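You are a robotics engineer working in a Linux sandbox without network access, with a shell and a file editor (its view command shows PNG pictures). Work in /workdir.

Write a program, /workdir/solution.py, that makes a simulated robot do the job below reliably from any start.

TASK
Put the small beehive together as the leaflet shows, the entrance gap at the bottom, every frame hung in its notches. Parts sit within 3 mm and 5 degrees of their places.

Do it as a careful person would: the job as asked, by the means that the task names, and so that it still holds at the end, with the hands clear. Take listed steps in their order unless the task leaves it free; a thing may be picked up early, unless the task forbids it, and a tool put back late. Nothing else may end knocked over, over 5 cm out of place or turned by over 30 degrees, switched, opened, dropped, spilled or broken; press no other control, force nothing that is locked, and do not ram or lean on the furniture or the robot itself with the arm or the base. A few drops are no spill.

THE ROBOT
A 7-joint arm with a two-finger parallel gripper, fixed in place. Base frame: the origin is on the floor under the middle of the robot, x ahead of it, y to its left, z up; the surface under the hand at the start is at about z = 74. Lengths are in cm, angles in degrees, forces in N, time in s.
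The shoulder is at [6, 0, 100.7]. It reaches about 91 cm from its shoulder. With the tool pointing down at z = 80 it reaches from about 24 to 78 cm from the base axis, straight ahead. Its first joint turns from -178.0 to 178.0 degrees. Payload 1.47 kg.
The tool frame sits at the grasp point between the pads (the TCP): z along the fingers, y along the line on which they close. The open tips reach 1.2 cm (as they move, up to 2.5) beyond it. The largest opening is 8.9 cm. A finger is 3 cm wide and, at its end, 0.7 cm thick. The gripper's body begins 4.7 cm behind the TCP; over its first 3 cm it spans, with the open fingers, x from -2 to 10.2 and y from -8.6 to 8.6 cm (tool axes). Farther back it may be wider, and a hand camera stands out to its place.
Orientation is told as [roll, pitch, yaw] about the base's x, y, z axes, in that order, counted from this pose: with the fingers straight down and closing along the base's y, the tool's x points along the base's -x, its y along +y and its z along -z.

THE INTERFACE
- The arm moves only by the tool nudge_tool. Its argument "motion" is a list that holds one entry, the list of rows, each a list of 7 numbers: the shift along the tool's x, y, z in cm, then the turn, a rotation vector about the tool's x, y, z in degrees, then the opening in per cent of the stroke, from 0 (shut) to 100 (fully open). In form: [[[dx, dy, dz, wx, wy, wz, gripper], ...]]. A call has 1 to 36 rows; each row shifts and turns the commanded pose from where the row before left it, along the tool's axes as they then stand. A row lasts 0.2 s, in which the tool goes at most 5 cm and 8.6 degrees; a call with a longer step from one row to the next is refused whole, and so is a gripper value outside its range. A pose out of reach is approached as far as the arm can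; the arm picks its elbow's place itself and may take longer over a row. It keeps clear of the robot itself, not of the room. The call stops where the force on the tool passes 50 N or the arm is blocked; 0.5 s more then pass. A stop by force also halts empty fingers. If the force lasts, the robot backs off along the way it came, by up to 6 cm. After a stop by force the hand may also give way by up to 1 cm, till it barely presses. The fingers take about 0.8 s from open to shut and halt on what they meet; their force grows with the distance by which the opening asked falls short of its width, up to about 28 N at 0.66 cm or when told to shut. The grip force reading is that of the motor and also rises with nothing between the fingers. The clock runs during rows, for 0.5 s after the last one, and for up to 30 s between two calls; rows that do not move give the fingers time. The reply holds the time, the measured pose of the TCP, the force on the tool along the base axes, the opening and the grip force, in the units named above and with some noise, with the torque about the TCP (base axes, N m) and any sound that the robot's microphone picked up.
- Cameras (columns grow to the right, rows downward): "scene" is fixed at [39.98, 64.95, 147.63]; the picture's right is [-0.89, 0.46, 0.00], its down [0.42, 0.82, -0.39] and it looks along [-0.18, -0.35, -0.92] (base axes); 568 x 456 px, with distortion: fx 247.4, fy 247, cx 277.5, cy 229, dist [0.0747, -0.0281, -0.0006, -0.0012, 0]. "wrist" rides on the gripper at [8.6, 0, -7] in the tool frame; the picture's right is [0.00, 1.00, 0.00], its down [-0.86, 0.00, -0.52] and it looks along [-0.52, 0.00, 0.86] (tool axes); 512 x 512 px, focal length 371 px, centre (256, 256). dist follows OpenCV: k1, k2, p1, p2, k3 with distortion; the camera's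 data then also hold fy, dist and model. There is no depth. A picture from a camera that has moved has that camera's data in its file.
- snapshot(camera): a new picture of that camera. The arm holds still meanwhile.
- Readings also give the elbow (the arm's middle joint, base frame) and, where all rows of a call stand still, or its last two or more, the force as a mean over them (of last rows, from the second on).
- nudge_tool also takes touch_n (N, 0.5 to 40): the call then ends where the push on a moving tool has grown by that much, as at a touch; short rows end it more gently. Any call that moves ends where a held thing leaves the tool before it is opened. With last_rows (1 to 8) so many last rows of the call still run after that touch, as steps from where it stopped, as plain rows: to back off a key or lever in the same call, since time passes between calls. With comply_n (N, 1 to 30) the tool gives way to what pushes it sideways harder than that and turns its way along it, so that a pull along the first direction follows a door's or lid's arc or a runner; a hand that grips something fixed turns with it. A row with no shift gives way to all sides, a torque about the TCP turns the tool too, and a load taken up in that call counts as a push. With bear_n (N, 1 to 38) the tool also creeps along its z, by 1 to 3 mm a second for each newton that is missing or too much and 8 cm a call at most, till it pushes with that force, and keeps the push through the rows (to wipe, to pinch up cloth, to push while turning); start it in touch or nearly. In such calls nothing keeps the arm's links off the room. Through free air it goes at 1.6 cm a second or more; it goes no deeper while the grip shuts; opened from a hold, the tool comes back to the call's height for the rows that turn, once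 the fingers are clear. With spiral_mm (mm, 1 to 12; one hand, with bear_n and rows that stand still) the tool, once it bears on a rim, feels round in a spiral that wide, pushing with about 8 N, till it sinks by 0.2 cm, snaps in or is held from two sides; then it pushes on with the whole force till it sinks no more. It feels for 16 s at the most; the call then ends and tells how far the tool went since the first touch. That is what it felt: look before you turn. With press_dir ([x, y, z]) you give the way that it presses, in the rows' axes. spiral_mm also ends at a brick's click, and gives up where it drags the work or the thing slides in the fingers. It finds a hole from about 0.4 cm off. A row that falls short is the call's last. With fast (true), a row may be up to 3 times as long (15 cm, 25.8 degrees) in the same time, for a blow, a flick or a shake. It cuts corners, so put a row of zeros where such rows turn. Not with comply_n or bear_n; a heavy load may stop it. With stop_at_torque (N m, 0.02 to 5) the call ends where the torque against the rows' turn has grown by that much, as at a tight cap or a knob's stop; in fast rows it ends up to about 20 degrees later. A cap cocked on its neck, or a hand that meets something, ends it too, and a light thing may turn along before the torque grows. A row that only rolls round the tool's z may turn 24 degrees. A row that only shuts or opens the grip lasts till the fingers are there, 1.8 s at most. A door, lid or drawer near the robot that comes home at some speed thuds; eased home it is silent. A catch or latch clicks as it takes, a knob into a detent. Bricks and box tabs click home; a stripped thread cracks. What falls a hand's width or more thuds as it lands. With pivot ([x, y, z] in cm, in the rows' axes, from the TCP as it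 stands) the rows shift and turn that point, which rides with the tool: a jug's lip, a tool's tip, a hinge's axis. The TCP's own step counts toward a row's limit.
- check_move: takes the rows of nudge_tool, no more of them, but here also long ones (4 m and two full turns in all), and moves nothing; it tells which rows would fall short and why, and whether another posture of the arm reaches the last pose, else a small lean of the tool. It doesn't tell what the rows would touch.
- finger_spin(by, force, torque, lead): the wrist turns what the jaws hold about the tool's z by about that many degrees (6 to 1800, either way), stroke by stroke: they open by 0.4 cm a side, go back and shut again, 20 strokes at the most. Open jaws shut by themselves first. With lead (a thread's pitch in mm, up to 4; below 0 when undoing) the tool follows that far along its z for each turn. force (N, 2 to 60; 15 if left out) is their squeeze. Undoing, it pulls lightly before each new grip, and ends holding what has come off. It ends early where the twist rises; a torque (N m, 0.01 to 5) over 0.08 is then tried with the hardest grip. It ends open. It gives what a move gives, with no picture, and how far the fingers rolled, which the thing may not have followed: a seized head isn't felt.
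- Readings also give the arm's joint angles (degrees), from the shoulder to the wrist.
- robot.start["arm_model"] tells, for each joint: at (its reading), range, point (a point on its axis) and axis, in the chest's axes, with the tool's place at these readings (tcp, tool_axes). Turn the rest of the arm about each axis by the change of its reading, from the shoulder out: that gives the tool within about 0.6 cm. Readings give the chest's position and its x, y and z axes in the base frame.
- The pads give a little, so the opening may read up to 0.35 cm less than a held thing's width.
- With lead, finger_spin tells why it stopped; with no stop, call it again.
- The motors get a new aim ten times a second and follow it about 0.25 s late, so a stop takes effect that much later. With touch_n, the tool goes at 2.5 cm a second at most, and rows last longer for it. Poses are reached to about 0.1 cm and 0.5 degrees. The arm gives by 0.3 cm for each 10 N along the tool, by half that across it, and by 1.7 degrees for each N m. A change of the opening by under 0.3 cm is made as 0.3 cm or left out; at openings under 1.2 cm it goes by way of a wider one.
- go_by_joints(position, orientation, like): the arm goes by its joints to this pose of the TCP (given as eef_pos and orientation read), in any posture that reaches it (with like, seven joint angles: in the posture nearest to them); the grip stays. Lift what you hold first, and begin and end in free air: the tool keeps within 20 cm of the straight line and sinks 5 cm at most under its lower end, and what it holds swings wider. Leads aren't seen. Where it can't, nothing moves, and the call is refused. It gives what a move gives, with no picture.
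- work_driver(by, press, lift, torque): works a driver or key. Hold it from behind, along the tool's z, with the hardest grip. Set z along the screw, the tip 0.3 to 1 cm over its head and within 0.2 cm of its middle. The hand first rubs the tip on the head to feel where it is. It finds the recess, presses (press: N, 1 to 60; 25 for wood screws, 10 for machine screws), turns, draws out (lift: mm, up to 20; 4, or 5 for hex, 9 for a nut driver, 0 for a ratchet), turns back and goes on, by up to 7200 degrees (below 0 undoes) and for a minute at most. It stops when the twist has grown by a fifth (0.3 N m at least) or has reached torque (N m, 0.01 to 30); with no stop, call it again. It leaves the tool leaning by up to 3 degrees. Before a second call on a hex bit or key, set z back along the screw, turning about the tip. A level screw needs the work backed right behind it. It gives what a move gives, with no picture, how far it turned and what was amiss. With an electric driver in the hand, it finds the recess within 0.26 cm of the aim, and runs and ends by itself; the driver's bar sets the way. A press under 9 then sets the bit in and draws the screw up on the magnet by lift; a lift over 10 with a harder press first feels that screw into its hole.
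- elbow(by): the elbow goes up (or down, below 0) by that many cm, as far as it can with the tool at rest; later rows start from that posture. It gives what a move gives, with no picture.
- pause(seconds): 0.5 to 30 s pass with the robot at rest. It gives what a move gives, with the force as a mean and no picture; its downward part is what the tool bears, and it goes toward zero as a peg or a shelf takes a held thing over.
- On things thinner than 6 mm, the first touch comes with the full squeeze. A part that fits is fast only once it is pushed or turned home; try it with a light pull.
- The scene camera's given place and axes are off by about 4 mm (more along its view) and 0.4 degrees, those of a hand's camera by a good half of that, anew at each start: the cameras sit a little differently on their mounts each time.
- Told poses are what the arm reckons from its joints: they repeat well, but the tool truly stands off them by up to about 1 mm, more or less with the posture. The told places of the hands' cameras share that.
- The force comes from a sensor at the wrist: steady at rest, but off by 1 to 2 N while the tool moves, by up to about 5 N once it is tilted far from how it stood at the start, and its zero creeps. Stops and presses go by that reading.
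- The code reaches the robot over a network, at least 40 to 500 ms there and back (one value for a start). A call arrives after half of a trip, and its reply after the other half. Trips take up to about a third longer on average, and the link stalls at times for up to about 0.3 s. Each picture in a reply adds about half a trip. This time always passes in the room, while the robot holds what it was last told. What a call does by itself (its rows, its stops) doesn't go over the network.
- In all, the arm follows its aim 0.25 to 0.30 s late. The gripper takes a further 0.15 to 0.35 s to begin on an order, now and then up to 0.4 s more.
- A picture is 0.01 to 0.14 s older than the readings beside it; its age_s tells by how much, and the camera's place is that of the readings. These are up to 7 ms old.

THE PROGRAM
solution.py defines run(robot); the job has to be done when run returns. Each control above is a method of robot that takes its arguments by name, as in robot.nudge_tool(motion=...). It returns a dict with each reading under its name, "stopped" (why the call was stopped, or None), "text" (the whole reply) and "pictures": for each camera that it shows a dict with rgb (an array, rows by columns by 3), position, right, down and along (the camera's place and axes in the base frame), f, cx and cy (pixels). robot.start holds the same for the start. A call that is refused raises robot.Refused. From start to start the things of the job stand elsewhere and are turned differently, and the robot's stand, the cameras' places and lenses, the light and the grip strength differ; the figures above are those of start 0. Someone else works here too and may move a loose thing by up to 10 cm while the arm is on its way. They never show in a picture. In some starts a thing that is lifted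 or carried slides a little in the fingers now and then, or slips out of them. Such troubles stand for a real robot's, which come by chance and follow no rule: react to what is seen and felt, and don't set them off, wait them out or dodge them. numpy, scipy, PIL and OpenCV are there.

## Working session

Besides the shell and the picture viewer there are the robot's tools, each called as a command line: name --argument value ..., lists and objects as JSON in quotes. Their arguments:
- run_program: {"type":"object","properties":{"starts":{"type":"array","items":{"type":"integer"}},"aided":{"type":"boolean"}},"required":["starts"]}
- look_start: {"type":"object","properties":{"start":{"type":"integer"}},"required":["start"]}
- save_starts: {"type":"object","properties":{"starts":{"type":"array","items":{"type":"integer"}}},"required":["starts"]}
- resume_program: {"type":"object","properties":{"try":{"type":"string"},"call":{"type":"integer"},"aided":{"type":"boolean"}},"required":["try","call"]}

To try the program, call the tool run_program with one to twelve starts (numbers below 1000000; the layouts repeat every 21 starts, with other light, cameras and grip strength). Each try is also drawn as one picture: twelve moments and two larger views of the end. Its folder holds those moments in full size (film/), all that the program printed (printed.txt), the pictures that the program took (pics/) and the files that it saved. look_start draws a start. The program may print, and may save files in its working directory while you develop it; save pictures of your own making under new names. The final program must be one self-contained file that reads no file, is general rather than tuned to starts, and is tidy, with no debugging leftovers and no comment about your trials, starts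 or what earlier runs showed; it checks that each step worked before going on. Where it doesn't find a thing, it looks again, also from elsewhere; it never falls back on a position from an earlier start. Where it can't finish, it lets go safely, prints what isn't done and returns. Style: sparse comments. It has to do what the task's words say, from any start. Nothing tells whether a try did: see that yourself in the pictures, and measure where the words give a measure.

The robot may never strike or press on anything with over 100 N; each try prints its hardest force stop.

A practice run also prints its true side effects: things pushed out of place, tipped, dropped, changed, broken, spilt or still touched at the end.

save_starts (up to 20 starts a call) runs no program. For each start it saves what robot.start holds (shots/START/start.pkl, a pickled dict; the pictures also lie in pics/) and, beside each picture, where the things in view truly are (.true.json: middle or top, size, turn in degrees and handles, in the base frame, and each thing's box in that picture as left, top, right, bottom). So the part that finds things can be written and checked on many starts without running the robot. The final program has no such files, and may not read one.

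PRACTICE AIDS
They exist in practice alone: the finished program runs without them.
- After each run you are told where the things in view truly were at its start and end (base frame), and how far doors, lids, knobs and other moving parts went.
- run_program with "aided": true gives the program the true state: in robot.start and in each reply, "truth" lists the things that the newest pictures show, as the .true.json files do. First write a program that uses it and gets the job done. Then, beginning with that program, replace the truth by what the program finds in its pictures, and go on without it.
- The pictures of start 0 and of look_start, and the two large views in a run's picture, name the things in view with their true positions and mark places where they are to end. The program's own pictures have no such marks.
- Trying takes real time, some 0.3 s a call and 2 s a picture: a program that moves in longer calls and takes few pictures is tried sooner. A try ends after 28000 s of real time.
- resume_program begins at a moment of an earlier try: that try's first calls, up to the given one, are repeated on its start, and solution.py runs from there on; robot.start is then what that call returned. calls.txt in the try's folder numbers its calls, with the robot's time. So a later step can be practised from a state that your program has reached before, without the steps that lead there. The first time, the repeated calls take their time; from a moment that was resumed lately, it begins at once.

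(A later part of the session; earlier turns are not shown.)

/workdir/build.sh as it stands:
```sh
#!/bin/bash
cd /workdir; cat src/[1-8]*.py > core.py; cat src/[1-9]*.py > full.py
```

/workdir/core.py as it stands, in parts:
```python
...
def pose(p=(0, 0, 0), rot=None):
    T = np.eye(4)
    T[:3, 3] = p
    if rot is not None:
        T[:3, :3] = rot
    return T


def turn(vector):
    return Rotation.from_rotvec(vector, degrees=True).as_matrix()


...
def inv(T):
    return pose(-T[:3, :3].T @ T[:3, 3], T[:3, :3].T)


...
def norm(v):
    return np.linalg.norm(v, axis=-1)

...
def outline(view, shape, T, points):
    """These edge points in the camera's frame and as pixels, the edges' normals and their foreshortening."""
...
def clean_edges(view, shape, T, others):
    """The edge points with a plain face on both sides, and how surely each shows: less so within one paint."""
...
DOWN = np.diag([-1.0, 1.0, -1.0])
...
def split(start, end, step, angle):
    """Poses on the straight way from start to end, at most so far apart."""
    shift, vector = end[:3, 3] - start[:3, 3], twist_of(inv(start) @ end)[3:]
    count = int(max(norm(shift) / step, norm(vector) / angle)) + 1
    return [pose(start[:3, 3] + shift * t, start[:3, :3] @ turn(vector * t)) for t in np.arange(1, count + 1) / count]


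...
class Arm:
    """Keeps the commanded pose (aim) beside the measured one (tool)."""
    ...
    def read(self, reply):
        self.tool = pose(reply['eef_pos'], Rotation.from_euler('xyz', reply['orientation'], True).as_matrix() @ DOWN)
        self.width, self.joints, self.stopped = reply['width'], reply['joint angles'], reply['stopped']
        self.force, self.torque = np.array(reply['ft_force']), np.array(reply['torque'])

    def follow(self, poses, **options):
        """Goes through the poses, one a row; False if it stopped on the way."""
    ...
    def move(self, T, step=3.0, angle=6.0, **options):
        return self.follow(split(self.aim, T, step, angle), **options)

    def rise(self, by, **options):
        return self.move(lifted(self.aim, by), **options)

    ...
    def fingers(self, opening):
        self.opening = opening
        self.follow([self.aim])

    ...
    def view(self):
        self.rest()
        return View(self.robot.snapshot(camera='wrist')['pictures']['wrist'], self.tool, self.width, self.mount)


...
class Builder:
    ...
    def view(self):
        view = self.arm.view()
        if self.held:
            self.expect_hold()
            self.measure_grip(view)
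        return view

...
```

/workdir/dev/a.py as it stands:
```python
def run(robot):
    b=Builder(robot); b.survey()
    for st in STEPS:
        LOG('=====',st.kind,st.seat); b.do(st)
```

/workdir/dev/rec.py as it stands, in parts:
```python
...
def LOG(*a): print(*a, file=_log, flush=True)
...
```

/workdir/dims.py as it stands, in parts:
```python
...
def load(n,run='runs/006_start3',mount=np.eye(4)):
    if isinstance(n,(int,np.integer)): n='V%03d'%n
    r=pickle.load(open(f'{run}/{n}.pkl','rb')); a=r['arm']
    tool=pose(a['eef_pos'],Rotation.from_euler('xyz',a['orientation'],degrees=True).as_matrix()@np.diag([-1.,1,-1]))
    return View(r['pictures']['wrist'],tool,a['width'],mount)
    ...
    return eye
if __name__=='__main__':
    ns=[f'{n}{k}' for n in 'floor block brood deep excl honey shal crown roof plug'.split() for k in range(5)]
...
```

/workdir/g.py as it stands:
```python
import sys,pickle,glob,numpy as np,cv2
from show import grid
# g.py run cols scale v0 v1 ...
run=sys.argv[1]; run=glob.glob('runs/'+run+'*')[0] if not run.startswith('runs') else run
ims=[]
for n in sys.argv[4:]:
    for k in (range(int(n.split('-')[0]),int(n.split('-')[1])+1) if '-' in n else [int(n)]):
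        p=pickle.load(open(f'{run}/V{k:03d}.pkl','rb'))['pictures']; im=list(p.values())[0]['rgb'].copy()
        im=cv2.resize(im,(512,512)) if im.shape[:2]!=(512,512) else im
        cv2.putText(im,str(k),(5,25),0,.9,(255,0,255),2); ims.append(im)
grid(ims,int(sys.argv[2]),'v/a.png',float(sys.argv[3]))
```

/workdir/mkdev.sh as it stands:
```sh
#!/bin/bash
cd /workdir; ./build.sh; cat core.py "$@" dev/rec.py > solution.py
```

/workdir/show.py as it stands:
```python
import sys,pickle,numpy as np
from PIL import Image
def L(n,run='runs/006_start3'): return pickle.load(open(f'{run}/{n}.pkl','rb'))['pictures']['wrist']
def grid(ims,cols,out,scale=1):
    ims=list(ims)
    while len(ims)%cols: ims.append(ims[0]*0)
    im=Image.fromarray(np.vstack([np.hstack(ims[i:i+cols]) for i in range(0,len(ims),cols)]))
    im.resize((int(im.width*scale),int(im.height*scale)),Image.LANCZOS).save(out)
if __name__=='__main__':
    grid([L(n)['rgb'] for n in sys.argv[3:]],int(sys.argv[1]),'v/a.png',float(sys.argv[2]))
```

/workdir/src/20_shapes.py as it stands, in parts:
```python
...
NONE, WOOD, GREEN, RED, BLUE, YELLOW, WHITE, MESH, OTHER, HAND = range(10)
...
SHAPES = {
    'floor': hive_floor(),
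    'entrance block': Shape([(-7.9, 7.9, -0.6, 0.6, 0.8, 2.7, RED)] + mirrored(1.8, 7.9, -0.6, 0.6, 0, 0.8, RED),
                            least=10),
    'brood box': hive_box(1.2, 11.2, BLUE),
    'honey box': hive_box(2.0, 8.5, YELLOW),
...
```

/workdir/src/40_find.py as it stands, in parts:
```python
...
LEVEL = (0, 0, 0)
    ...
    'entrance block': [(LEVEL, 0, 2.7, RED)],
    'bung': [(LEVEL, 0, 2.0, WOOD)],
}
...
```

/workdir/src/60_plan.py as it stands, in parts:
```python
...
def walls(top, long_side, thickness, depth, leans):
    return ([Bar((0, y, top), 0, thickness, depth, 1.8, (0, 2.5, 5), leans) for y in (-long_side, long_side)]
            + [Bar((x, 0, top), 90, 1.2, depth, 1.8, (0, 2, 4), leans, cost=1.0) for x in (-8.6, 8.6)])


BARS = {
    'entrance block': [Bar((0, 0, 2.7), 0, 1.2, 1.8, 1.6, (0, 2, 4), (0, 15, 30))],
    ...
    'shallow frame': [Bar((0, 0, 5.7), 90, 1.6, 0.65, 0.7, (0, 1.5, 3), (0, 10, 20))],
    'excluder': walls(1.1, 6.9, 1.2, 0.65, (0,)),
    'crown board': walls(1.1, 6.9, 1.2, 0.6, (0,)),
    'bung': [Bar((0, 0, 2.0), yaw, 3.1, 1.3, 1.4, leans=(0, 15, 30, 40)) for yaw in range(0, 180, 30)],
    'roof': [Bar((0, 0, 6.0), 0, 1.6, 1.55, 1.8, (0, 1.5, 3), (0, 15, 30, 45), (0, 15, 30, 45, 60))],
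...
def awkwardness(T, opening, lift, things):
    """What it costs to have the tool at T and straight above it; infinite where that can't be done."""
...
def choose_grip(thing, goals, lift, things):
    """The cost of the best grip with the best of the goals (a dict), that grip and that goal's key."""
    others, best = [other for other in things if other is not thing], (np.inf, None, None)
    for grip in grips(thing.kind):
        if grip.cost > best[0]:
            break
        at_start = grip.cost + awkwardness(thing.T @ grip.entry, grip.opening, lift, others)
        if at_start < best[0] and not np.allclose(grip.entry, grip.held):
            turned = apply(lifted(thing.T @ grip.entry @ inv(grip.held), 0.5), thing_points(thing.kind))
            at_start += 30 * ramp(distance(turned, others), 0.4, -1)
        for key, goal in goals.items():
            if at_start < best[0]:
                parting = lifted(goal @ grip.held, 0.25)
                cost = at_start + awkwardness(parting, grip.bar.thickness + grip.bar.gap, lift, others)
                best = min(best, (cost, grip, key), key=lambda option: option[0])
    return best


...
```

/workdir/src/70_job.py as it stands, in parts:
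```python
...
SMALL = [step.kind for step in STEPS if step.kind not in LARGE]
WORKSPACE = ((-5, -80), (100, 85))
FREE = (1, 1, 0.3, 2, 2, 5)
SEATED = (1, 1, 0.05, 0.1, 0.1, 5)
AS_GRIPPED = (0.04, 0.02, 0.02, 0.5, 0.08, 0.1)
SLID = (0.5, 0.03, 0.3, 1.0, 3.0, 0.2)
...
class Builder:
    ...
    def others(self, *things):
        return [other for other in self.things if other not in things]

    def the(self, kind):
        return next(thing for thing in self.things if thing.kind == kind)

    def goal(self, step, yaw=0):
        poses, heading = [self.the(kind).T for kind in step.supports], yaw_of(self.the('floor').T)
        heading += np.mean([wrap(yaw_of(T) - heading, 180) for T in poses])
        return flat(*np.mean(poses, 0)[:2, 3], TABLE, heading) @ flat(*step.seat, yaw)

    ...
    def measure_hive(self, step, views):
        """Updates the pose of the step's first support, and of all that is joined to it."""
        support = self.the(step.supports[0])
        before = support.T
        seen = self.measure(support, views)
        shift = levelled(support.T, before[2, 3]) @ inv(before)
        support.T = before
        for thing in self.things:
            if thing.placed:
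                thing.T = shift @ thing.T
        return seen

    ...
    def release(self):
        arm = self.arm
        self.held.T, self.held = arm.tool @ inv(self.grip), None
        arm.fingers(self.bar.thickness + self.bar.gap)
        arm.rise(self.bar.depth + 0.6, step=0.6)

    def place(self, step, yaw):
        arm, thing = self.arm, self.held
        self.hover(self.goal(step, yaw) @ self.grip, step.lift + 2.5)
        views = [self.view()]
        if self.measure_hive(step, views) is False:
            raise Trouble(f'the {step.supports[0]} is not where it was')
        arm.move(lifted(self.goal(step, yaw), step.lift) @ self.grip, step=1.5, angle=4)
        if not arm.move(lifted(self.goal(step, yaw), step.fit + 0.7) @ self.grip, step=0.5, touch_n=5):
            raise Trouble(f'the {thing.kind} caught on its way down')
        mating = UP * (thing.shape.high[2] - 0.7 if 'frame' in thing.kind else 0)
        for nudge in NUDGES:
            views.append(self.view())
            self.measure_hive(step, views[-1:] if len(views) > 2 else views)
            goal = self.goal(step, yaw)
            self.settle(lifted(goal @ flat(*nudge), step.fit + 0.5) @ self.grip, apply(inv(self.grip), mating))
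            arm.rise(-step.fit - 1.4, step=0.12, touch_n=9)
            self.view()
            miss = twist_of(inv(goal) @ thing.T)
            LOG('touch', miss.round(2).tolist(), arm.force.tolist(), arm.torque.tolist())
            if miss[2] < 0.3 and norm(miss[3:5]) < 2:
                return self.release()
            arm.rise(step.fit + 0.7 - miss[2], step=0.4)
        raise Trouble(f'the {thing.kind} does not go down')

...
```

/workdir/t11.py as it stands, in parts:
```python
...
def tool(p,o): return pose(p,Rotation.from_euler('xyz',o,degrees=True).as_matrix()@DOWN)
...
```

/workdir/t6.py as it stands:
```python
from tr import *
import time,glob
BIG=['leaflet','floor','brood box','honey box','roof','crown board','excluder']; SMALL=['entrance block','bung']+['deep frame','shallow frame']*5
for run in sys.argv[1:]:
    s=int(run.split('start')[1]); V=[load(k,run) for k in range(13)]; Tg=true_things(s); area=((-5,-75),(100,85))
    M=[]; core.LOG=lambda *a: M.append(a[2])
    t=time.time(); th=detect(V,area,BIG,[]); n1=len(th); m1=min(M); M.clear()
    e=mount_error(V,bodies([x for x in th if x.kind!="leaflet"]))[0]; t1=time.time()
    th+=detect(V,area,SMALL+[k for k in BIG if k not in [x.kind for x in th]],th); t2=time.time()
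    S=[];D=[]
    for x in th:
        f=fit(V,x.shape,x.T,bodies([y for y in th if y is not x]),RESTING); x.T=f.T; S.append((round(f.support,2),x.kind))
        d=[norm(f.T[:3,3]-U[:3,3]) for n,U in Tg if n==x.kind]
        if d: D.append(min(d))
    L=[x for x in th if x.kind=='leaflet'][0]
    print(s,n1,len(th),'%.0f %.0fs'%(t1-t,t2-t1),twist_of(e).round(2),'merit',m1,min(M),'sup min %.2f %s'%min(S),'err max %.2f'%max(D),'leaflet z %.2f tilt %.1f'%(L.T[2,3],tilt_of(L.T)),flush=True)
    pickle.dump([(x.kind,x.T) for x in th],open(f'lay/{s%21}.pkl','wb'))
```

View /workdir/v/a.png

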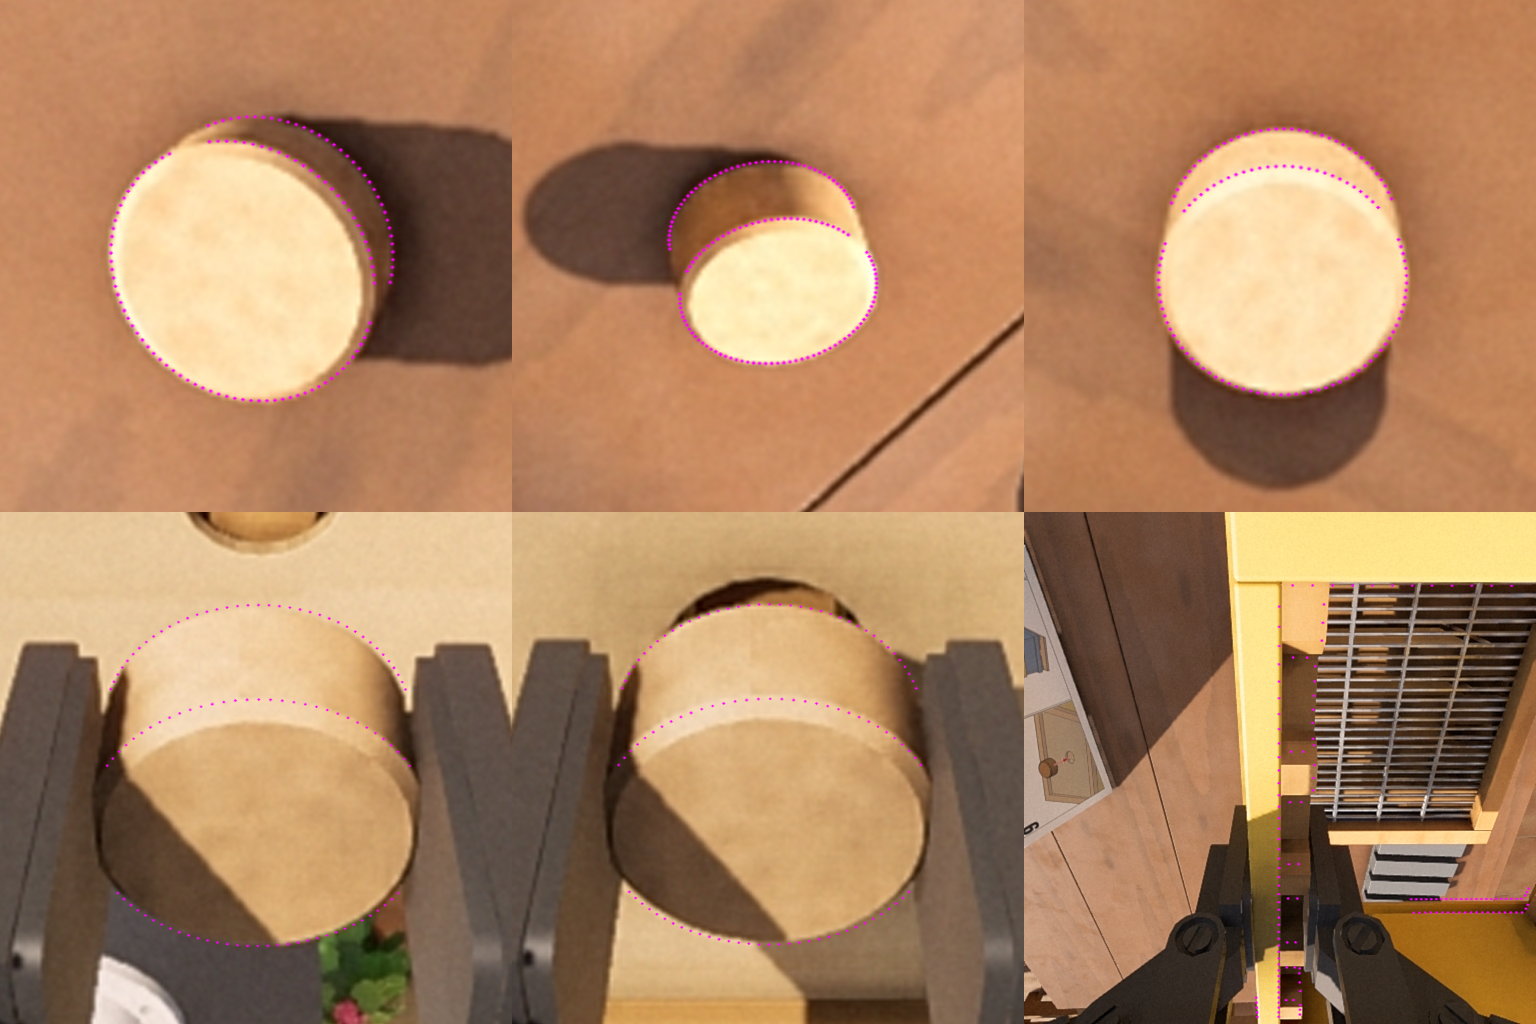

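View /workdir/v/b.png

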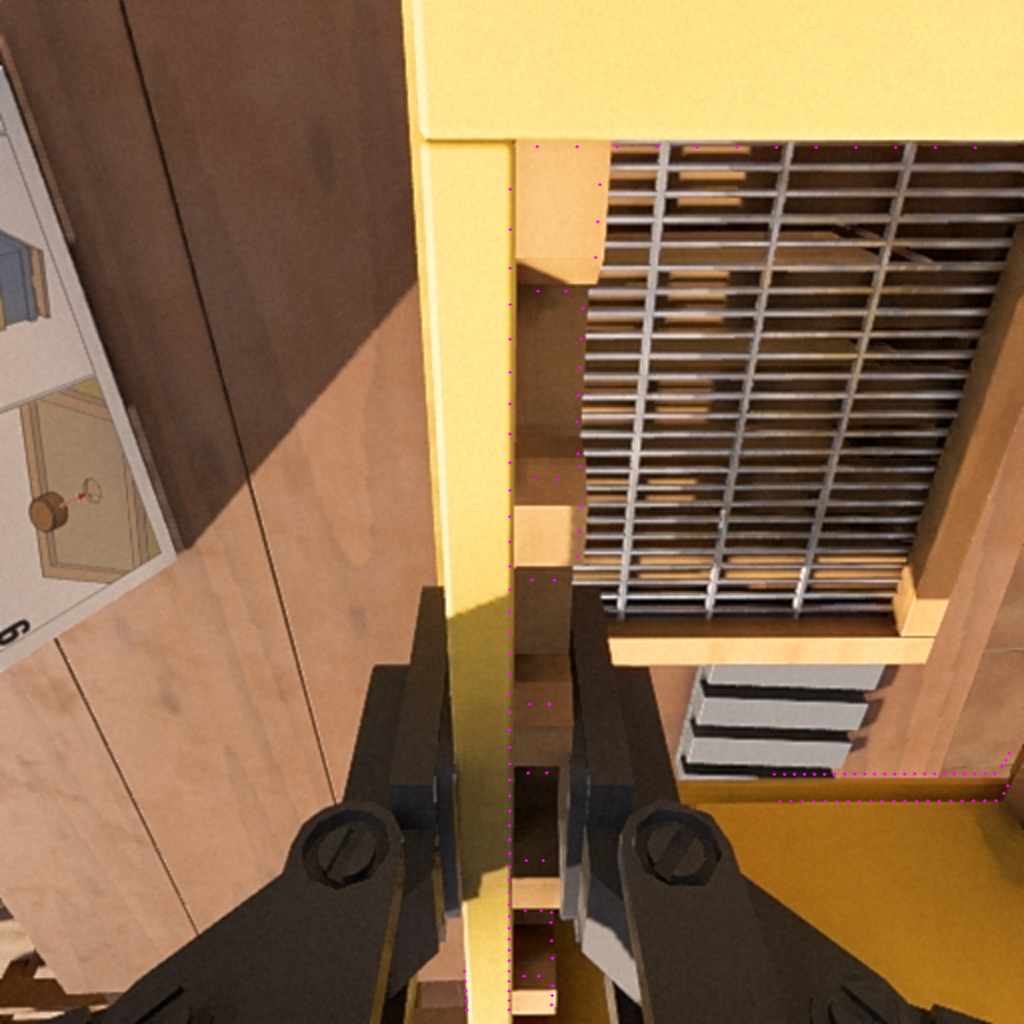

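```bash
cd /workdir; cat > dev/b.py <<'E'
def run(robot):
    arm=Arm(robot); arm.opening=0
    arm.read(robot.pause(seconds=0.5)); arm.aim=arm.tool
    R=turn([0,0,177])@DOWN
    def at(dx,dy,z): return pose((48.6+dx,-11.97+dy,z),R)
    for dx,dy in ((0,0),(0.1,0),(-0.1,0),(0.2,0),(-0.2,0),(0,0.15),(0,-0.15),(0,0)):
        arm.follow(split(arm.aim,at(dx,dy,99.7),1,2)+[at(dx,dy,99.7)])
        arm.follow([at(dx,dy,99.7)]*2)
        p0=arm.tool[:3,3].copy()
        arm.move(at(dx,dy,98),step=0.12,touch_n=9)
        LOG('EXP',dx,dy,'from',p0.round(2),'to',arm.tool[:3,3].round(2),arm.force)
        if dx==0 and dy==0:
            arm.rise(-1.5,step=0.12,touch_n=28)
            LOG('EXP hard',arm.tool[:3,3].round(2),arm.force); arm.view()
        arm.rise(0.25,step=0.1); LOG('EXP up',arm.tool[:3,3].round(2),arm.force)
        arm.rise(99.7-arm.aim[2,3],step=0.2)
    arm.view()
E
./mkdev.sh dev/b.py
```

```text
(no output)
```

resume_program --try "016_start3" --call 500

```text
start 3: the program ran to its end; ended at 930 s after 49 calls; force stops 0; side effects: hive bung is still touched; picture: runs/017_start3/film.png
truly, at the start (base frame, cm): hive floor middle [46.5, -11.7, 76.0], turned -93.0 degrees; entrance block middle [32.3, -16.3, 75.4], turned -103.0 degrees; brood box middle [59.5, 9.5, 79.6], turned -90.0 degrees; deep frame middle [40.3, 18.8, 79.2], turned -96.0 degrees; deep frame middle [39.9, 15.4, 79.2], turned -96.0 degrees; deep frame middle [39.5, 12.1, 79.2], turned -96.0 degrees; deep frame middle [39.2, 8.7, 79.2], turned -96.0 degrees; deep frame middle [38.8, 5.3, 79.2], turned -96.0 degrees; queen excluder middle [42.4, 34.7, 74.5], turned 61.0 degrees; honey box middle [58.4, -35.9, 78.2], turned -89.0 degrees; shallow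 frame middle [41.7, -31.0, 77.4], turned -109.0 degrees; shallow frame middle [40.6, -34.2, 77.4], turned -109.0 degrees; shallow frame middle [39.4, -37.5, 77.4], turned -109.0 degrees; shallow frame middle [38.3, -40.7, 77.4], turned -109.0 degrees; shallow frame middle [37.2, -43.9, 77.4], turned -109.0 degrees; crown board middle [39.6, -61.4, 74.5], turned -87.0 degrees
truly, at the end (base frame, cm): hive floor middle [46.6, -11.8, 76.0], turned -93.0 degrees; brood box middle [48.2, -11.9, 82.4], turned 87.0 degrees; queen excluder middle [48.1, -12.0, 88.5], turned -93.0 degrees; honey box middle [48.2, -12.0, 91.3], turned -93.0 degrees; shallow frame middle [48.2, -12.0, 92.5], turned -93.0 degrees; crown board middle [48.5, -12.0, 96.1], turned -93.0 degrees; cork bung middle [48.5, -12.0, 97.8], turned -36.0 degrees; hive roof middle [60.0, -59.1, 77.0], turned -85.0 degrees; frame holder middle [39.5, 12.1, 75.1], turned -96.0 degrees; frame holder middle [39.4, -37.4, 75.1], turned -109.0 degrees; leaflet middle [83.7, -19.3, 87.3], turned -90.0 degrees
```

```bash
cd /workdir; grep EXP runs/017_start3/log.txt; python g.py runs/017_start3 3 1 0-2
```

```text
EXP 0 0 from [ 48.6  -11.94  99.73] to [ 48.63 -11.94  98.74] [-0.5  0.   0.8]
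EXP hard [ 48.74 -11.95  98.49] [-5.5  2.  21.1]
EXP up [ 48.76 -11.96  98.49] [-2.1  0.4 17.3]
EXP 0.1 0 from [ 48.71 -11.95  99.74] to [ 48.71 -11.98  98.65] [-0.3  0.   0. ]
EXP up [ 48.7  -12.01  98.98] [-0.1 -0.2  0. ]
EXP -0.1 0 from [ 48.52 -12.02  99.7 ] to [ 48.53 -11.96  98.51] [-2.3  0.5  7.6]
EXP up [ 48.54 -11.96  98.51] [-1.   0.2  4.2]
EXP 0.2 0 from [ 48.76 -11.92  99.68] to [ 48.77 -11.92  98.83] [-0.4  0.2  0.5]
EXP up [ 48.77 -11.92  99.04] [-0.1  0.1 -0.2]
EXP -0.2 0 from [ 48.37 -11.91  99.62] to [ 48.42 -11.93  98.49] [ 0.1 -0.1  1.1]
EXP up [ 48.4  -11.92  98.74] [-0.4 -0.1 -0.2]
EXP 0 0.15 from [ 48.53 -11.79  99.67] to [ 48.59 -11.86  98.71] [-0.2 -0.4  0.6]
EXP up [ 48.56 -11.76  98.95] [-0.1 -0.2 -0.1]
EXP 0 -0.15 from [ 48.57 -12.07  99.65] to [ 48.61 -12.05  98.74] [-0.5  0.2  0.8]
EXP up [ 48.6  -12.07  99.01] [-0.3  0.  -0.2]
EXP 0 0 from [ 48.58 -11.91  99.65] to [ 48.61 -11.94  98.47] [-3.   0.6  7.4]
EXP hard [ 48.64 -11.95  98.48] [-1.   0.1  1.4]
EXP up [ 48.58 -11.93  98.63] [-0.2 -0.1 -0.1]
```

View /workdir/v/a.png

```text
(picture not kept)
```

```bash
cd /workdir
python - <<'E'
p='src/60_plan.py'; s=open(p).read()
s=s.replace("walls(1.1, 6.9, 1.2, 0.65, (0,))","walls(1.1, 6.9, 1.2, 0.58, (0,))").replace("walls(1.1, 6.9, 1.2, 0.6, (0,))","walls(1.1, 6.9, 1.2, 0.5, (0,))")
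s=s.replace("yaw, 3.1, 1.3, 1.4,","yaw, 3.3, 1.3, 1.4,")
s=s.replace("                cost = at_start + awkwardness(parting, grip.bar.thickness + grip.bar.gap, lift, others)","                cost = at_start + awkwardness(parting, grip.bar.thickness + PARTING, lift, others)")
s=s.replace("BARS = {","PARTING = 0.7\nBARS = {")
open(p,'w').write(s)
p='src/40_find.py'; s=open(p).read()
s=s.replace("'bung': [(LEVEL, 0, 2.0, WOOD)]","'bung': [(LEVEL, 0, 1.9, WOOD)]")
open(p,'w').write(s)
p='src/70_job.py'; s=open(p).read()
s=s.replace("arm.fingers(self.bar.thickness + self.bar.gap)","arm.fingers(self.bar.thickness + PARTING)")
s=s.replace("AS_GRIPPED = (0.04, 0.02, 0.02, 0.5, 0.08, 0.1)","AS_GRIPPED = (0.05, 0.03, 0.02, 0.5, 0.08, 0.1)")
s=s.replace("WORKSPACE =","LIDS = ('excluder', 'crown board', 'roof')\nWORKSPACE =")
s=s.replace('''        support = self.the(step.supports[0])
        before = support.T
''','''        if step.kind in LIDS:
            return None
        support = self.the(step.supports[0])
        before = support.T
''')
s=s.replace("if miss[2] < 0.3 and norm(miss[3:5]) < 2:","if miss[2] < (0.2 if thing.kind == 'bung' else 0.3) and norm(miss[3:5]) < 2:")
s=s.replace('''        self.measure_hive(step, views)
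        thing.T = self.goal(step, yaw)
''','''        if step.kind in SMALL:
            self.measure_hive(step, views)
        thing.T = self.goal(step, yaw)
''')
open(p,'w').write(s)
E
cat >> dev/rec.py <<'E'
_fits = []
def _wrap(name):
    f = getattr(Builder, name)
    def g(self, *a, **k):
        thing = self.held if name == 'measure_grip' else a[0]
        v = a[0] if name == 'measure_grip' else a[1][-1]
        before = v.tool @ inv(self.grip) if name == 'measure_grip' else thing.T
        r = f(self, *a, **k)
        _fits.append(dict(n=v.n, what=name, kind=thing.kind, before=before, after=thing.T, mount=self.arm.mount, grip=self.grip, bar=self.bar and (self.bar.thickness, self.bar.depth), others=[(t.kind, t.T) for t in self.others(thing)]))
        _pk.dump(_fits, open('fits.pkl', 'wb'))
        return r
    setattr(Builder, name, g)
_wrap('measure'); _wrap('measure_grip')
_view = Arm.view
def _v(self):
    v = _view(self); v.n = self.robot.n - 1
    return v
Arm.view = _v
E
cat > ov.py <<'E'
from dims import *
import glob
# ov.py RUN cols scale n n ... : magenta = after, cyan = before
def fits(run): return pickle.load(open(run+'/fits.pkl','rb'))
def dots(im,v,s,T,others,col,sc):
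    pts,_=clean_edges(v,s,T,others)
    for u in outline(v,s,T,pts)[1]: cv2.circle(im,tuple(np.round(((u+.5)*sc-.5)*8).astype(int)),8,col,-1,cv2.LINE_AA,3)
if __name__=='__main__':
    run=sorted(glob.glob('runs/'+sys.argv[1]+'*'))[0]; F=fits(run); ims=[]
    for n in map(int,sys.argv[4:]):
        fs=[f for f in F if f['n']==n]; v=load(n,run,fs[0]['mount'] if fs else np.eye(4))
        im=cv2.resize(v.rgb.astype(np.uint8),None,fx=2,fy=2,interpolation=cv2.INTER_CUBIC)
        for f in fs:
            o=[(SHAPES[k],T) for k,T in f['others']]
            dots(im,v,SHAPES[f['kind']],f['before'],o,(0,255,255),2); dots(im,v,SHAPES[f['kind']],f['after'],o,(255,0,255),2)
        cv2.putText(im,str(n),(5,35),0,1.2,(255,0,255),2); ims.append(im)
    grid(ims,int(sys.argv[2]),'v/a.png',float(sys.argv[3]))
E
cat > sm.sh <<'E'
#!/bin/bash
# sm.sh RUN : anomalies only
for d in /workdir/runs/$1*; do echo "## $(basename $d) views $(ls $d/V*.pkl | wc -l) checks $(grep -c '^check' $d/log.txt) touches $(grep -c '^touch' $d/log.txt)"
awk '/^=====/{st=$2" "$3" "$4} / view V/{v=$1" "$3} 
/SLID|BAD|Trouble|TROUBLE|REFUSED|Error|left|thud|sound|relocat/{print st" ["v"] "$0}
/^touch/{z=$4+0; if(z>0.25)print st" ["v"] "$0}
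/^measure/&&/sup/{for(i=1;i<NF;i++){if($i=="sup")s=$(i+1); if($i=="weak")w=$(i+1)}; if(s<0.7||w<0.5)print st" ["v"] "$0}' $d/log.txt | cut -c1-${2:-230}; done
E
chmod +x sm.sh; ./mkdev.sh dev/a.py;  (python t6.py runs/010_* runs/011_* > t6.out 2>&1 &)
```

```text
(no output)
```

run_program --starts '[0,1,2,4,5,6]'

```text
start 0: the program ran to its end; ended at 395 s after 240 calls; force stops 0; side effects: none; picture: runs/018_start0/film.png
truly, at the start (base frame, cm): hive floor middle [51.4, 34.1, 76.0], turned -41.0 degrees; entrance block middle [43.6, 18.7, 75.4], turned -8.0 degrees; brood box middle [42.3, 56.6, 79.6], turned -38.0 degrees; deep frame middle [25.1, 48.7, 79.2], turned -48.0 degrees; deep frame middle [27.4, 46.2, 79.2], turned -48.0 degrees; deep frame middle [29.7, 43.7, 79.2], turned -48.0 degrees; deep frame middle [31.9, 41.1, 79.2], turned -48.0 degrees; deep frame middle [34.2, 38.6, 79.2], turned -48.0 degrees; queen excluder middle [10.4, 59.9, 74.5], turned 49.0 degrees; honey box middle [73.0, 23.5, 78.2], turned -48.0 degrees; shallow frame middle [55.9, 15.4, 77.4], turned -46.0 degrees; shallow frame middle [58.2, 12.9, 77.4], turned -46.0 degrees; shallow frame middle [60.6, 10.5, 77.4], turned -46.0 degrees; shallow frame middle [62.9, 8.0, 77.4], turned -46.0 degrees; shallow frame middle [65.2, 5.5, 77.4], turned -46.0 degrees; crown board middle [76.7, -7.6, 74.5], turned 134.0 degrees
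truly, at the end (base frame, cm): hive floor middle [51.5, 34.2, 76.0], turned -40.0 degrees; entrance block middle [48.3, 30.5, 76.5], turned -40.0 degrees; brood box middle [52.5, 35.4, 82.4], turned -40.0 degrees; deep frame middle [54.8, 33.5, 83.2], turned -40.0 degrees; deep frame middle [52.5, 35.4, 83.2], turned -40.0 degrees; deep frame middle [50.2, 37.2, 83.2], turned -40.0 degrees; deep frame middle [57.2, 31.4, 84.1], turned -47.0 degrees; deep frame middle [47.9, 39.1, 83.2], turned -40.0 degrees; queen excluder middle [10.4, 59.9, 74.5], turned 49.0 degrees; honey box middle [73.0, 23.5, 78.2], turned -48.0 degrees; shallow frame middle [55.9, 15.4, 77.4], turned -46.0 degrees; shallow frame middle [58.2, 12.9, 77.4], turned -46.0 degrees; shallow frame middle [60.6, 10.5, 77.4], turned -46.0 degrees; shallow frame middle [62.9, 8.0, 77.4], turned -46.0 degrees; shallow frame middle [65.2, 5.5, 77.4], turned -46.0 degrees; crown board middle [76.7, -7.6, 74.5], turned 134.0 degrees
^
  File "solution.py", line 1136, in place
    self.hover(self.goal(step, yaw) @ self.grip, step.lift + 2.5)
    ~~~~~~~~~~^^^^^^^^^^^^^^^^^^^^^^^^^^^^^^^^^^^^^^^^^^^^^^^^^^^
  File "solution.py", line 949, in hover
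    self.travel(from_polar(within_reach(to_polar(T), T[2, 3] + height)))
    ~~~~~~~~~~~^^^^^^^^^^^^^^^^^^^^^^^^^^^^^^^^^^^^^^^^^^^^^^^^^^^^^^^^^
  File "solution.py", line 946, in travel
    raise Trouble(f'the way was cut short ({arm.stopped})')
<run_path>.Trouble: the way was cut short (stopped in row 1: the held thing left the tool; the commanded pose is now the measured one)

start 1: the program ran to its end; ended at 524 s after 297 calls; force stops 0; side effects: hive low is still touched; picture: runs/018_start1/film.png
truly, at the start (base frame, cm): hive floor middle [49.3, 44.3, 76.0], turned 161.0 degrees; entrance block middle [31.8, 28.6, 75.4], turned 24.0 degrees; brood box middle [29.0, 63.9, 79.6], turned 38.0 degrees; deep frame middle [15.5, 45.1, 79.2], turned -49.0 degrees; deep frame middle [17.7, 42.5, 79.2], turned -49.0 degrees; deep frame middle [19.9, 39.9, 79.2], turned -49.0 degrees; deep frame middle [22.2, 37.4, 79.2], turned -49.0 degrees; deep frame middle [24.4, 34.8, 79.2], turned -49.0 degrees; queen excluder middle [3.3, 57.9, 74.5], turned -43.0 degrees; honey box middle [66.5, 26.5, 78.2], turned -53.0 degrees; shallow frame middle [50.3, 12.3, 77.4], turned -35.0 degrees; shallow frame middle [42.3, 16.1, 76.8], turned -28.0 degrees; shallow frame middle [55.9, 8.4, 77.4], turned -35.0 degrees; shallow frame middle [58.7, 6.5, 77.4], turned -35.0 degrees; shallow frame middle [61.5, 4.6, 77.4], turned -35.0 degrees; crown board middle [73.1, -4.4, 74.5], turned 134.0 degrees
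truly, at the end (base frame, cm): hive floor middle [49.3, 44.2, 76.0], turned 161.0 degrees; brood box middle [48.8, 42.8, 82.4], turned -19.0 degrees; deep frame middle [54.5, 40.8, 83.2], turned -19.0 degrees; deep frame middle [48.8, 42.8, 83.2], turned -19.0 degrees; deep frame middle [51.6, 41.8, 83.2], turned -19.0 degrees; deep frame middle [43.1, 44.7, 83.2], turned -19.0 degrees; deep frame middle [45.9, 43.7, 83.2], turned -19.0 degrees; queen excluder middle [48.8, 42.8, 88.5], turned 161.0 degrees; honey box middle [64.7, 24.0, 78.2], turned -54.0 degrees; shallow frame middle [50.3, 12.3, 77.4], turned -35.0 degrees; shallow frame middle [42.3, 16.1, 76.8], turned -28.0 degrees; shallow frame middle [55.9, 8.4, 77.4], turned -35.0 degrees; shallow frame middle [58.7, 6.5, 77.4], turned -35.0 degrees; shallow frame middle [61.5, 4.6, 77.4], turned -35.0 degrees; crown board middle [73.1, -4.4, 74.5], turned 134.0 degrees; cork bung middle [11.6, 71.3, 75.0], turned 154.0 degrees
Traceback (most recent call last):
  File "solution.py", line 1205, in run
    try: _run(_Rec(robot))
         ~~~~^^^^^^^^^^^^^
  File "solution.py", line 1180, in run
    LOG('=====',st.kind,st.seat); b.do(st)
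                                  ~~~~^^^^
  File "solution.py", line 1172, in do
    yaw = self.pick(thing, {yaw: self.goal(step, yaw) for yaw in turns_of(step.kind)}, step.lift)
  File "solution.py", line 1116, in pick
    raise Trouble(f'the fingers did not get round the {thing.kind}')
<run_path>.Trouble: the fingers did not get round the honey box

start 2: the program ran to its end; ended at 353 s after 191 calls; force stops 0; side effects: none; picture: runs/018_start2/film.png
truly, at the start (base frame, cm): hive floor middle [53.7, -12.5, 76.0], turned -7.0 degrees; entrance block middle [32.5, -11.1, 75.4], turned -120.0 degrees; brood box middle [55.5, 10.9, 79.6], turned -101.0 degrees; deep frame middle [31.1, 15.0, 79.2], turned -77.0 degrees; deep frame middle [31.9, 11.7, 79.2], turned -77.0 degrees; deep frame middle [32.7, 8.4, 79.2], turned -77.0 degrees; deep frame middle [33.5, 5.1, 79.2], turned -77.0 degrees; deep frame middle [34.3, 1.8, 79.2], turned -77.0 degrees; queen excluder middle [34.4, 35.8, 74.5], turned -170.0 degrees; honey box middle [59.0, -35.2, 78.2], turned -88.0 degrees; shallow frame middle [33.9, -30.6, 77.4], turned -95.0 degrees; shallow frame middle [33.7, -34.0, 77.4], turned -95.0 degrees; shallow frame middle [33.4, -37.4, 77.4], turned -95.0 degrees; shallow frame middle [33.1, -40.8, 77.4], turned -95.0 degrees; shallow frame middle [32.9, -44.2, 77.4], turned -95.0 degrees; crown board middle [35.1, -59.5, 74.5], turned -107.0 degrees
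truly, at the end (base frame, cm): hive floor middle [53.8, -12.5, 76.0], turned -7.0 degrees; brood box middle [54.0, -11.0, 82.4], turned 173.0 degrees; deep frame middle [51.1, -10.6, 83.2], turned 173.0 degrees; deep frame middle [31.9, 11.7, 79.2], turned -77.0 degrees; deep frame middle [32.7, 8.4, 79.2], turned -77.0 degrees; deep frame middle [57.0, -10.1, 81.4], turned -129.0 degrees; deep frame middle [48.3, -10.3, 83.3], turned 173.0 degrees; queen excluder middle [34.4, 35.8, 74.5], turned -170.0 degrees; honey box middle [59.0, -35.2, 78.2], turned -88.0 degrees; shallow frame middle [33.9, -30.6, 77.4], turned -95.0 degrees; shallow frame middle [33.7, -34.0, 77.4], turned -95.0 degrees; shallow frame middle [33.4, -37.4, 77.4], turned -95.0 degrees; shallow frame middle [33.1, -40.8, 77.4], turned -95.0 degrees; shallow frame middle [32.9, -44.2, 77.4], turned -95.0 degrees; crown board middle [35.1, -59.5, 74.5], turned -107.0 degrees; cork bung middle [39.7, 22.3, 75.0], turned 169.0 degrees

  File "solution.py", line 1136, in place
    self.hover(self.goal(step, yaw) @ self.grip, step.lift + 2.5)
    ~~~~~~~~~~^^^^^^^^^^^^^^^^^^^^^^^^^^^^^^^^^^^^^^^^^^^^^^^^^^^
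  File "solution.py", line 949, in hover
    self.travel(from_polar(within_reach(to_polar(T), T[2, 3] + height)))
    ~~~~~~~~~~~^^^^^^^^^^^^^^^^^^^^^^^^^^^^^^^^^^^^^^^^^^^^^^^^^^^^^^^^^
  File "solution.py", line 946, in travel
    raise Trouble(f'the way was cut short ({arm.stopped})')
<run_path>.Trouble: the way was cut short (stopped in row 18: the held thing left the tool; the commanded pose is now the measured one)

start 4: the program ran to its end; ended at 107 s after 58 calls; force stops 0; side effects: none; picture: runs/018_start4/film.png
truly, at the start (base frame, cm): hive floor middle [49.8, 36.5, 76.0], turned -42.0 degrees; entrance block middle [32.7, 23.5, 75.4], turned -47.0 degrees; brood box middle [38.4, 58.4, 79.6], turned -129.0 degrees; deep frame middle [19.6, 50.2, 79.2], turned -47.0 degrees; deep frame middle [21.9, 47.8, 79.2], turned -47.0 degrees; deep frame middle [24.3, 45.3, 79.2], turned -47.0 degrees; deep frame middle [26.6, 42.8, 79.2], turned -47.0 degrees; deep frame middle [28.9, 40.3, 79.2], turned -47.0 degrees; queen excluder middle [7.4, 65.5, 74.5], turned -44.0 degrees; honey box middle [73.2, 26.8, 78.2], turned -49.0 degrees; shallow frame middle [53.4, 17.2, 77.4], turned -36.0 degrees; shallow frame middle [56.1, 15.2, 77.4], turned -36.0 degrees; shallow frame middle [58.9, 13.2, 77.4], turned -36.0 degrees; shallow frame middle [61.6, 11.2, 77.4], turned -36.0 degrees; shallow frame middle [64.4, 9.2, 77.4], turned -36.0 degrees; crown board middle [72.5, -2.5, 74.5], turned -45.0 degrees
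truly, at the end (base frame, cm): hive floor middle [49.8, 36.5, 76.0], turned -42.0 degrees; entrance block middle [32.7, 23.5, 75.4], turned -47.0 degrees; brood box middle [38.4, 58.4, 79.6], turned -129.0 degrees; deep frame middle [19.6, 50.2, 79.2], turned -47.0 degrees; deep frame middle [21.9, 47.8, 79.2], turned -47.0 degrees; deep frame middle [24.3, 45.3, 79.2], turned -47.0 degrees; deep frame middle [26.6, 42.8, 79.2], turned -47.0 degrees; deep frame middle [28.9, 40.3, 79.2], turned -47.0 degrees; queen excluder middle [7.4, 65.5, 74.5], turned -44.0 degrees; honey box middle [73.2, 26.8, 78.2], turned -49.0 degrees; shallow frame middle [53.4, 17.2, 77.4], turned -36.0 degrees; shallow frame middle [56.1, 15.2, 77.4], turned -36.0 degrees; shallow frame middle [58.9, 13.2, 77.4], turned -36.0 degrees; shallow frame middle [61.6, 11.2, 77.4], turned -36.0 degrees; shallow frame middle [64.4, 9.2, 77.4], turned -36.0 degrees; crown board middle [72.5, -2.5, 74.5], turned -45.0 degrees
t arm.follow(down):
                          ~~~~~~~~~~^^^^^^
  File "solution.py", line 642, in follow
    self.read(self.robot.nudge_tool(motion=[rows], **options))
              ~~~~~~~~~~~~~~~~~~~~~^^^^^^^^^^^^^^^^^^^^^^^^^^
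  File "solution.py", line 1190, in f
    try: rep = getattr(s._r, name)(**k)
               ~~~~~~~~~~~~~~~~~~~^^^^^
    return self._answer()
           ~~~~~~~~~~~~^^
Refused: row 1 steps farther than a row can; nothing moved

start 5: the program ran to its end; ended at 270 s after 132 calls; force stops 0; side effects: none; picture: runs/018_start5/film.png
truly, at the start (base frame, cm): hive floor middle [56.6, -16.4, 76.0], turned -88.0 degrees; entrance block middle [39.7, -21.9, 75.4], turned 101.0 degrees; brood box middle [64.8, 7.5, 79.6], turned -87.0 degrees; deep frame middle [37.0, 12.9, 79.2], turned -69.0 degrees; deep frame middle [38.2, 9.7, 79.2], turned -69.0 degrees; deep frame middle [39.4, 6.5, 79.2], turned -69.0 degrees; deep frame middle [40.7, 3.4, 79.2], turned -69.0 degrees; deep frame middle [41.9, 0.2, 79.2], turned -69.0 degrees; queen excluder middle [37.7, 30.2, 74.5], turned 80.0 degrees; honey box middle [62.3, -41.8, 78.2], turned 82.0 degrees; shallow frame middle [40.0, -33.2, 77.4], turned -92.0 degrees; shallow frame middle [39.9, -36.6, 77.4], turned -92.0 degrees; shallow frame middle [39.8, -40.0, 77.4], turned -92.0 degrees; shallow frame middle [39.7, -43.4, 77.4], turned -92.0 degrees; shallow frame middle [39.6, -46.8, 77.4], turned -92.0 degrees; crown board middle [40.3, -64.1, 74.5], turned 80.0 degrees
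truly, at the end (base frame, cm): hive floor middle [56.7, -16.4, 76.0], turned -88.0 degrees; brood box middle [58.2, -16.4, 82.4], turned 92.0 degrees; deep frame middle [37.0, 12.9, 79.2], turned -69.0 degrees; deep frame middle [38.2, 9.7, 79.2], turned -69.0 degrees; deep frame middle [39.4, 6.5, 79.2], turned -69.0 degrees; deep frame middle [40.7, 3.4, 79.2], turned -69.0 degrees; deep frame middle [42.2, 0.4, 80.8], turned -74.0 degrees; queen excluder middle [37.7, 30.2, 74.5], turned 80.0 degrees; honey box middle [62.3, -41.8, 78.2], turned 82.0 degrees; shallow frame middle [40.0, -33.2, 77.4], turned -92.0 degrees; shallow frame middle [39.9, -36.6, 77.4], turned -92.0 degrees; shallow frame middle [39.8, -40.0, 77.4], turned -92.0 degrees; shallow frame middle [39.7, -43.4, 77.4], turned -92.0 degrees; shallow frame middle [39.6, -46.8, 77.4], turned -92.0 degrees; crown board middle [40.3, -64.1, 74.5], turned 80.0 degrees; cork bung middle [58.9, 23.0, 75.0], turned -16.0 degrees
ion.py", line 1205, in run
    try: _run(_Rec(robot))
         ~~~~^^^^^^^^^^^^^
  File "solution.py", line 1180, in run
    LOG('=====',st.kind,st.seat); b.do(st)
                                  ~~~~^^^^
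  File "solution.py", line 1172, in do
    yaw = self.pick(thing, {yaw: self.goal(step, yaw) for yaw in turns_of(step.kind)}, step.lift)
  File "solution.py", line 1125, in pick
    raise Trouble(f'the {thing.kind} did not come up ({arm.stopped})')
<run_path>.Trouble: the deep frame did not come up (stopped in row 7: the held thing left the tool; the commanded pose is now the measured one)

start 6: the program ran to its end; ended at 612 s after 406 calls; force stops 0; side effects: hive low3 is still touched; picture: runs/018_start6/film.png
truly, at the start (base frame, cm): hive floor middle [49.3, 32.1, 76.0], turned -48.0 degrees; entrance block middle [36.2, 20.6, 75.4], turned -21.0 degrees; brood box middle [34.9, 53.1, 79.6], turned -47.0 degrees; deep frame middle [17.9, 40.9, 79.2], turned -33.0 degrees; deep frame middle [20.8, 39.1, 79.2], turned -33.0 degrees; deep frame middle [23.6, 37.2, 79.2], turned -33.0 degrees; deep frame middle [26.5, 35.4, 79.2], turned -33.0 degrees; deep frame middle [29.3, 33.5, 79.2], turned -33.0 degrees; queen excluder middle [8.3, 53.2, 74.5], turned -48.0 degrees; honey box middle [74.5, 22.8, 78.2], turned -32.0 degrees; shallow frame middle [55.0, 14.3, 77.4], turned -74.0 degrees; shallow frame middle [55.9, 11.0, 77.4], turned -74.0 degrees; shallow frame middle [56.9, 7.7, 77.4], turned -74.0 degrees; shallow frame middle [57.8, 4.5, 77.4], turned -74.0 degrees; shallow frame middle [58.8, 1.2, 77.4], turned -74.0 degrees; crown board middle [74.2, -11.9, 74.5], turned -130.0 degrees
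truly, at the end (base frame, cm): hive floor middle [49.1, 31.8, 76.0], turned -47.0 degrees; brood box middle [50.2, 32.8, 82.4], turned 133.0 degrees; deep frame middle [48.2, 34.9, 83.2], turned -47.0 degrees; deep frame middle [50.2, 32.7, 83.2], turned -47.0 degrees; deep frame middle [52.3, 30.5, 83.2], turned -47.0 degrees; deep frame middle [54.3, 28.4, 83.2], turned -47.0 degrees; queen excluder middle [50.2, 32.7, 88.5], turned 133.0 degrees; honey box middle [50.2, 32.7, 91.3], turned -47.0 degrees; shallow frame middle [55.0, 14.3, 77.4], turned -74.0 degrees; shallow frame middle [56.0, 11.0, 77.4], turned -74.0 degrees; shallow frame middle [56.9, 7.7, 77.4], turned -74.0 degrees; shallow frame middle [46.0, 37.0, 94.0], turned -47.0 degrees; shallow frame middle [58.8, 1.2, 77.4], turned -74.0 degrees; cork bung middle [17.8, 70.0, 75.0], turned -136.0 degrees; hive roof middle [92.4, 9.8, 77.0], turned 44.0 degrees; frame holder middle [23.6, 37.2, 75.1], turned -33.0 degrees
Traceback (most recent call last):
  File "solution.py", line 1205, in run
    try: _run(_Rec(robot))
         ~~~~^^^^^^^^^^^^^
  File "solution.py", line 1180, in run
    LOG('=====',st.kind,st.seat); b.do(st)
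                                  ~~~~^^^^
  File "solution.py", line 1173, in do
    self.place(step, yaw)
    ~~~~~~~~~~^^^^^^^^^^^
  File "solution.py", line 1156, in place
    raise Trouble(f'the {thing.kind} does not go down')
<run_path>.Trouble: the shallow frame does not go down
```

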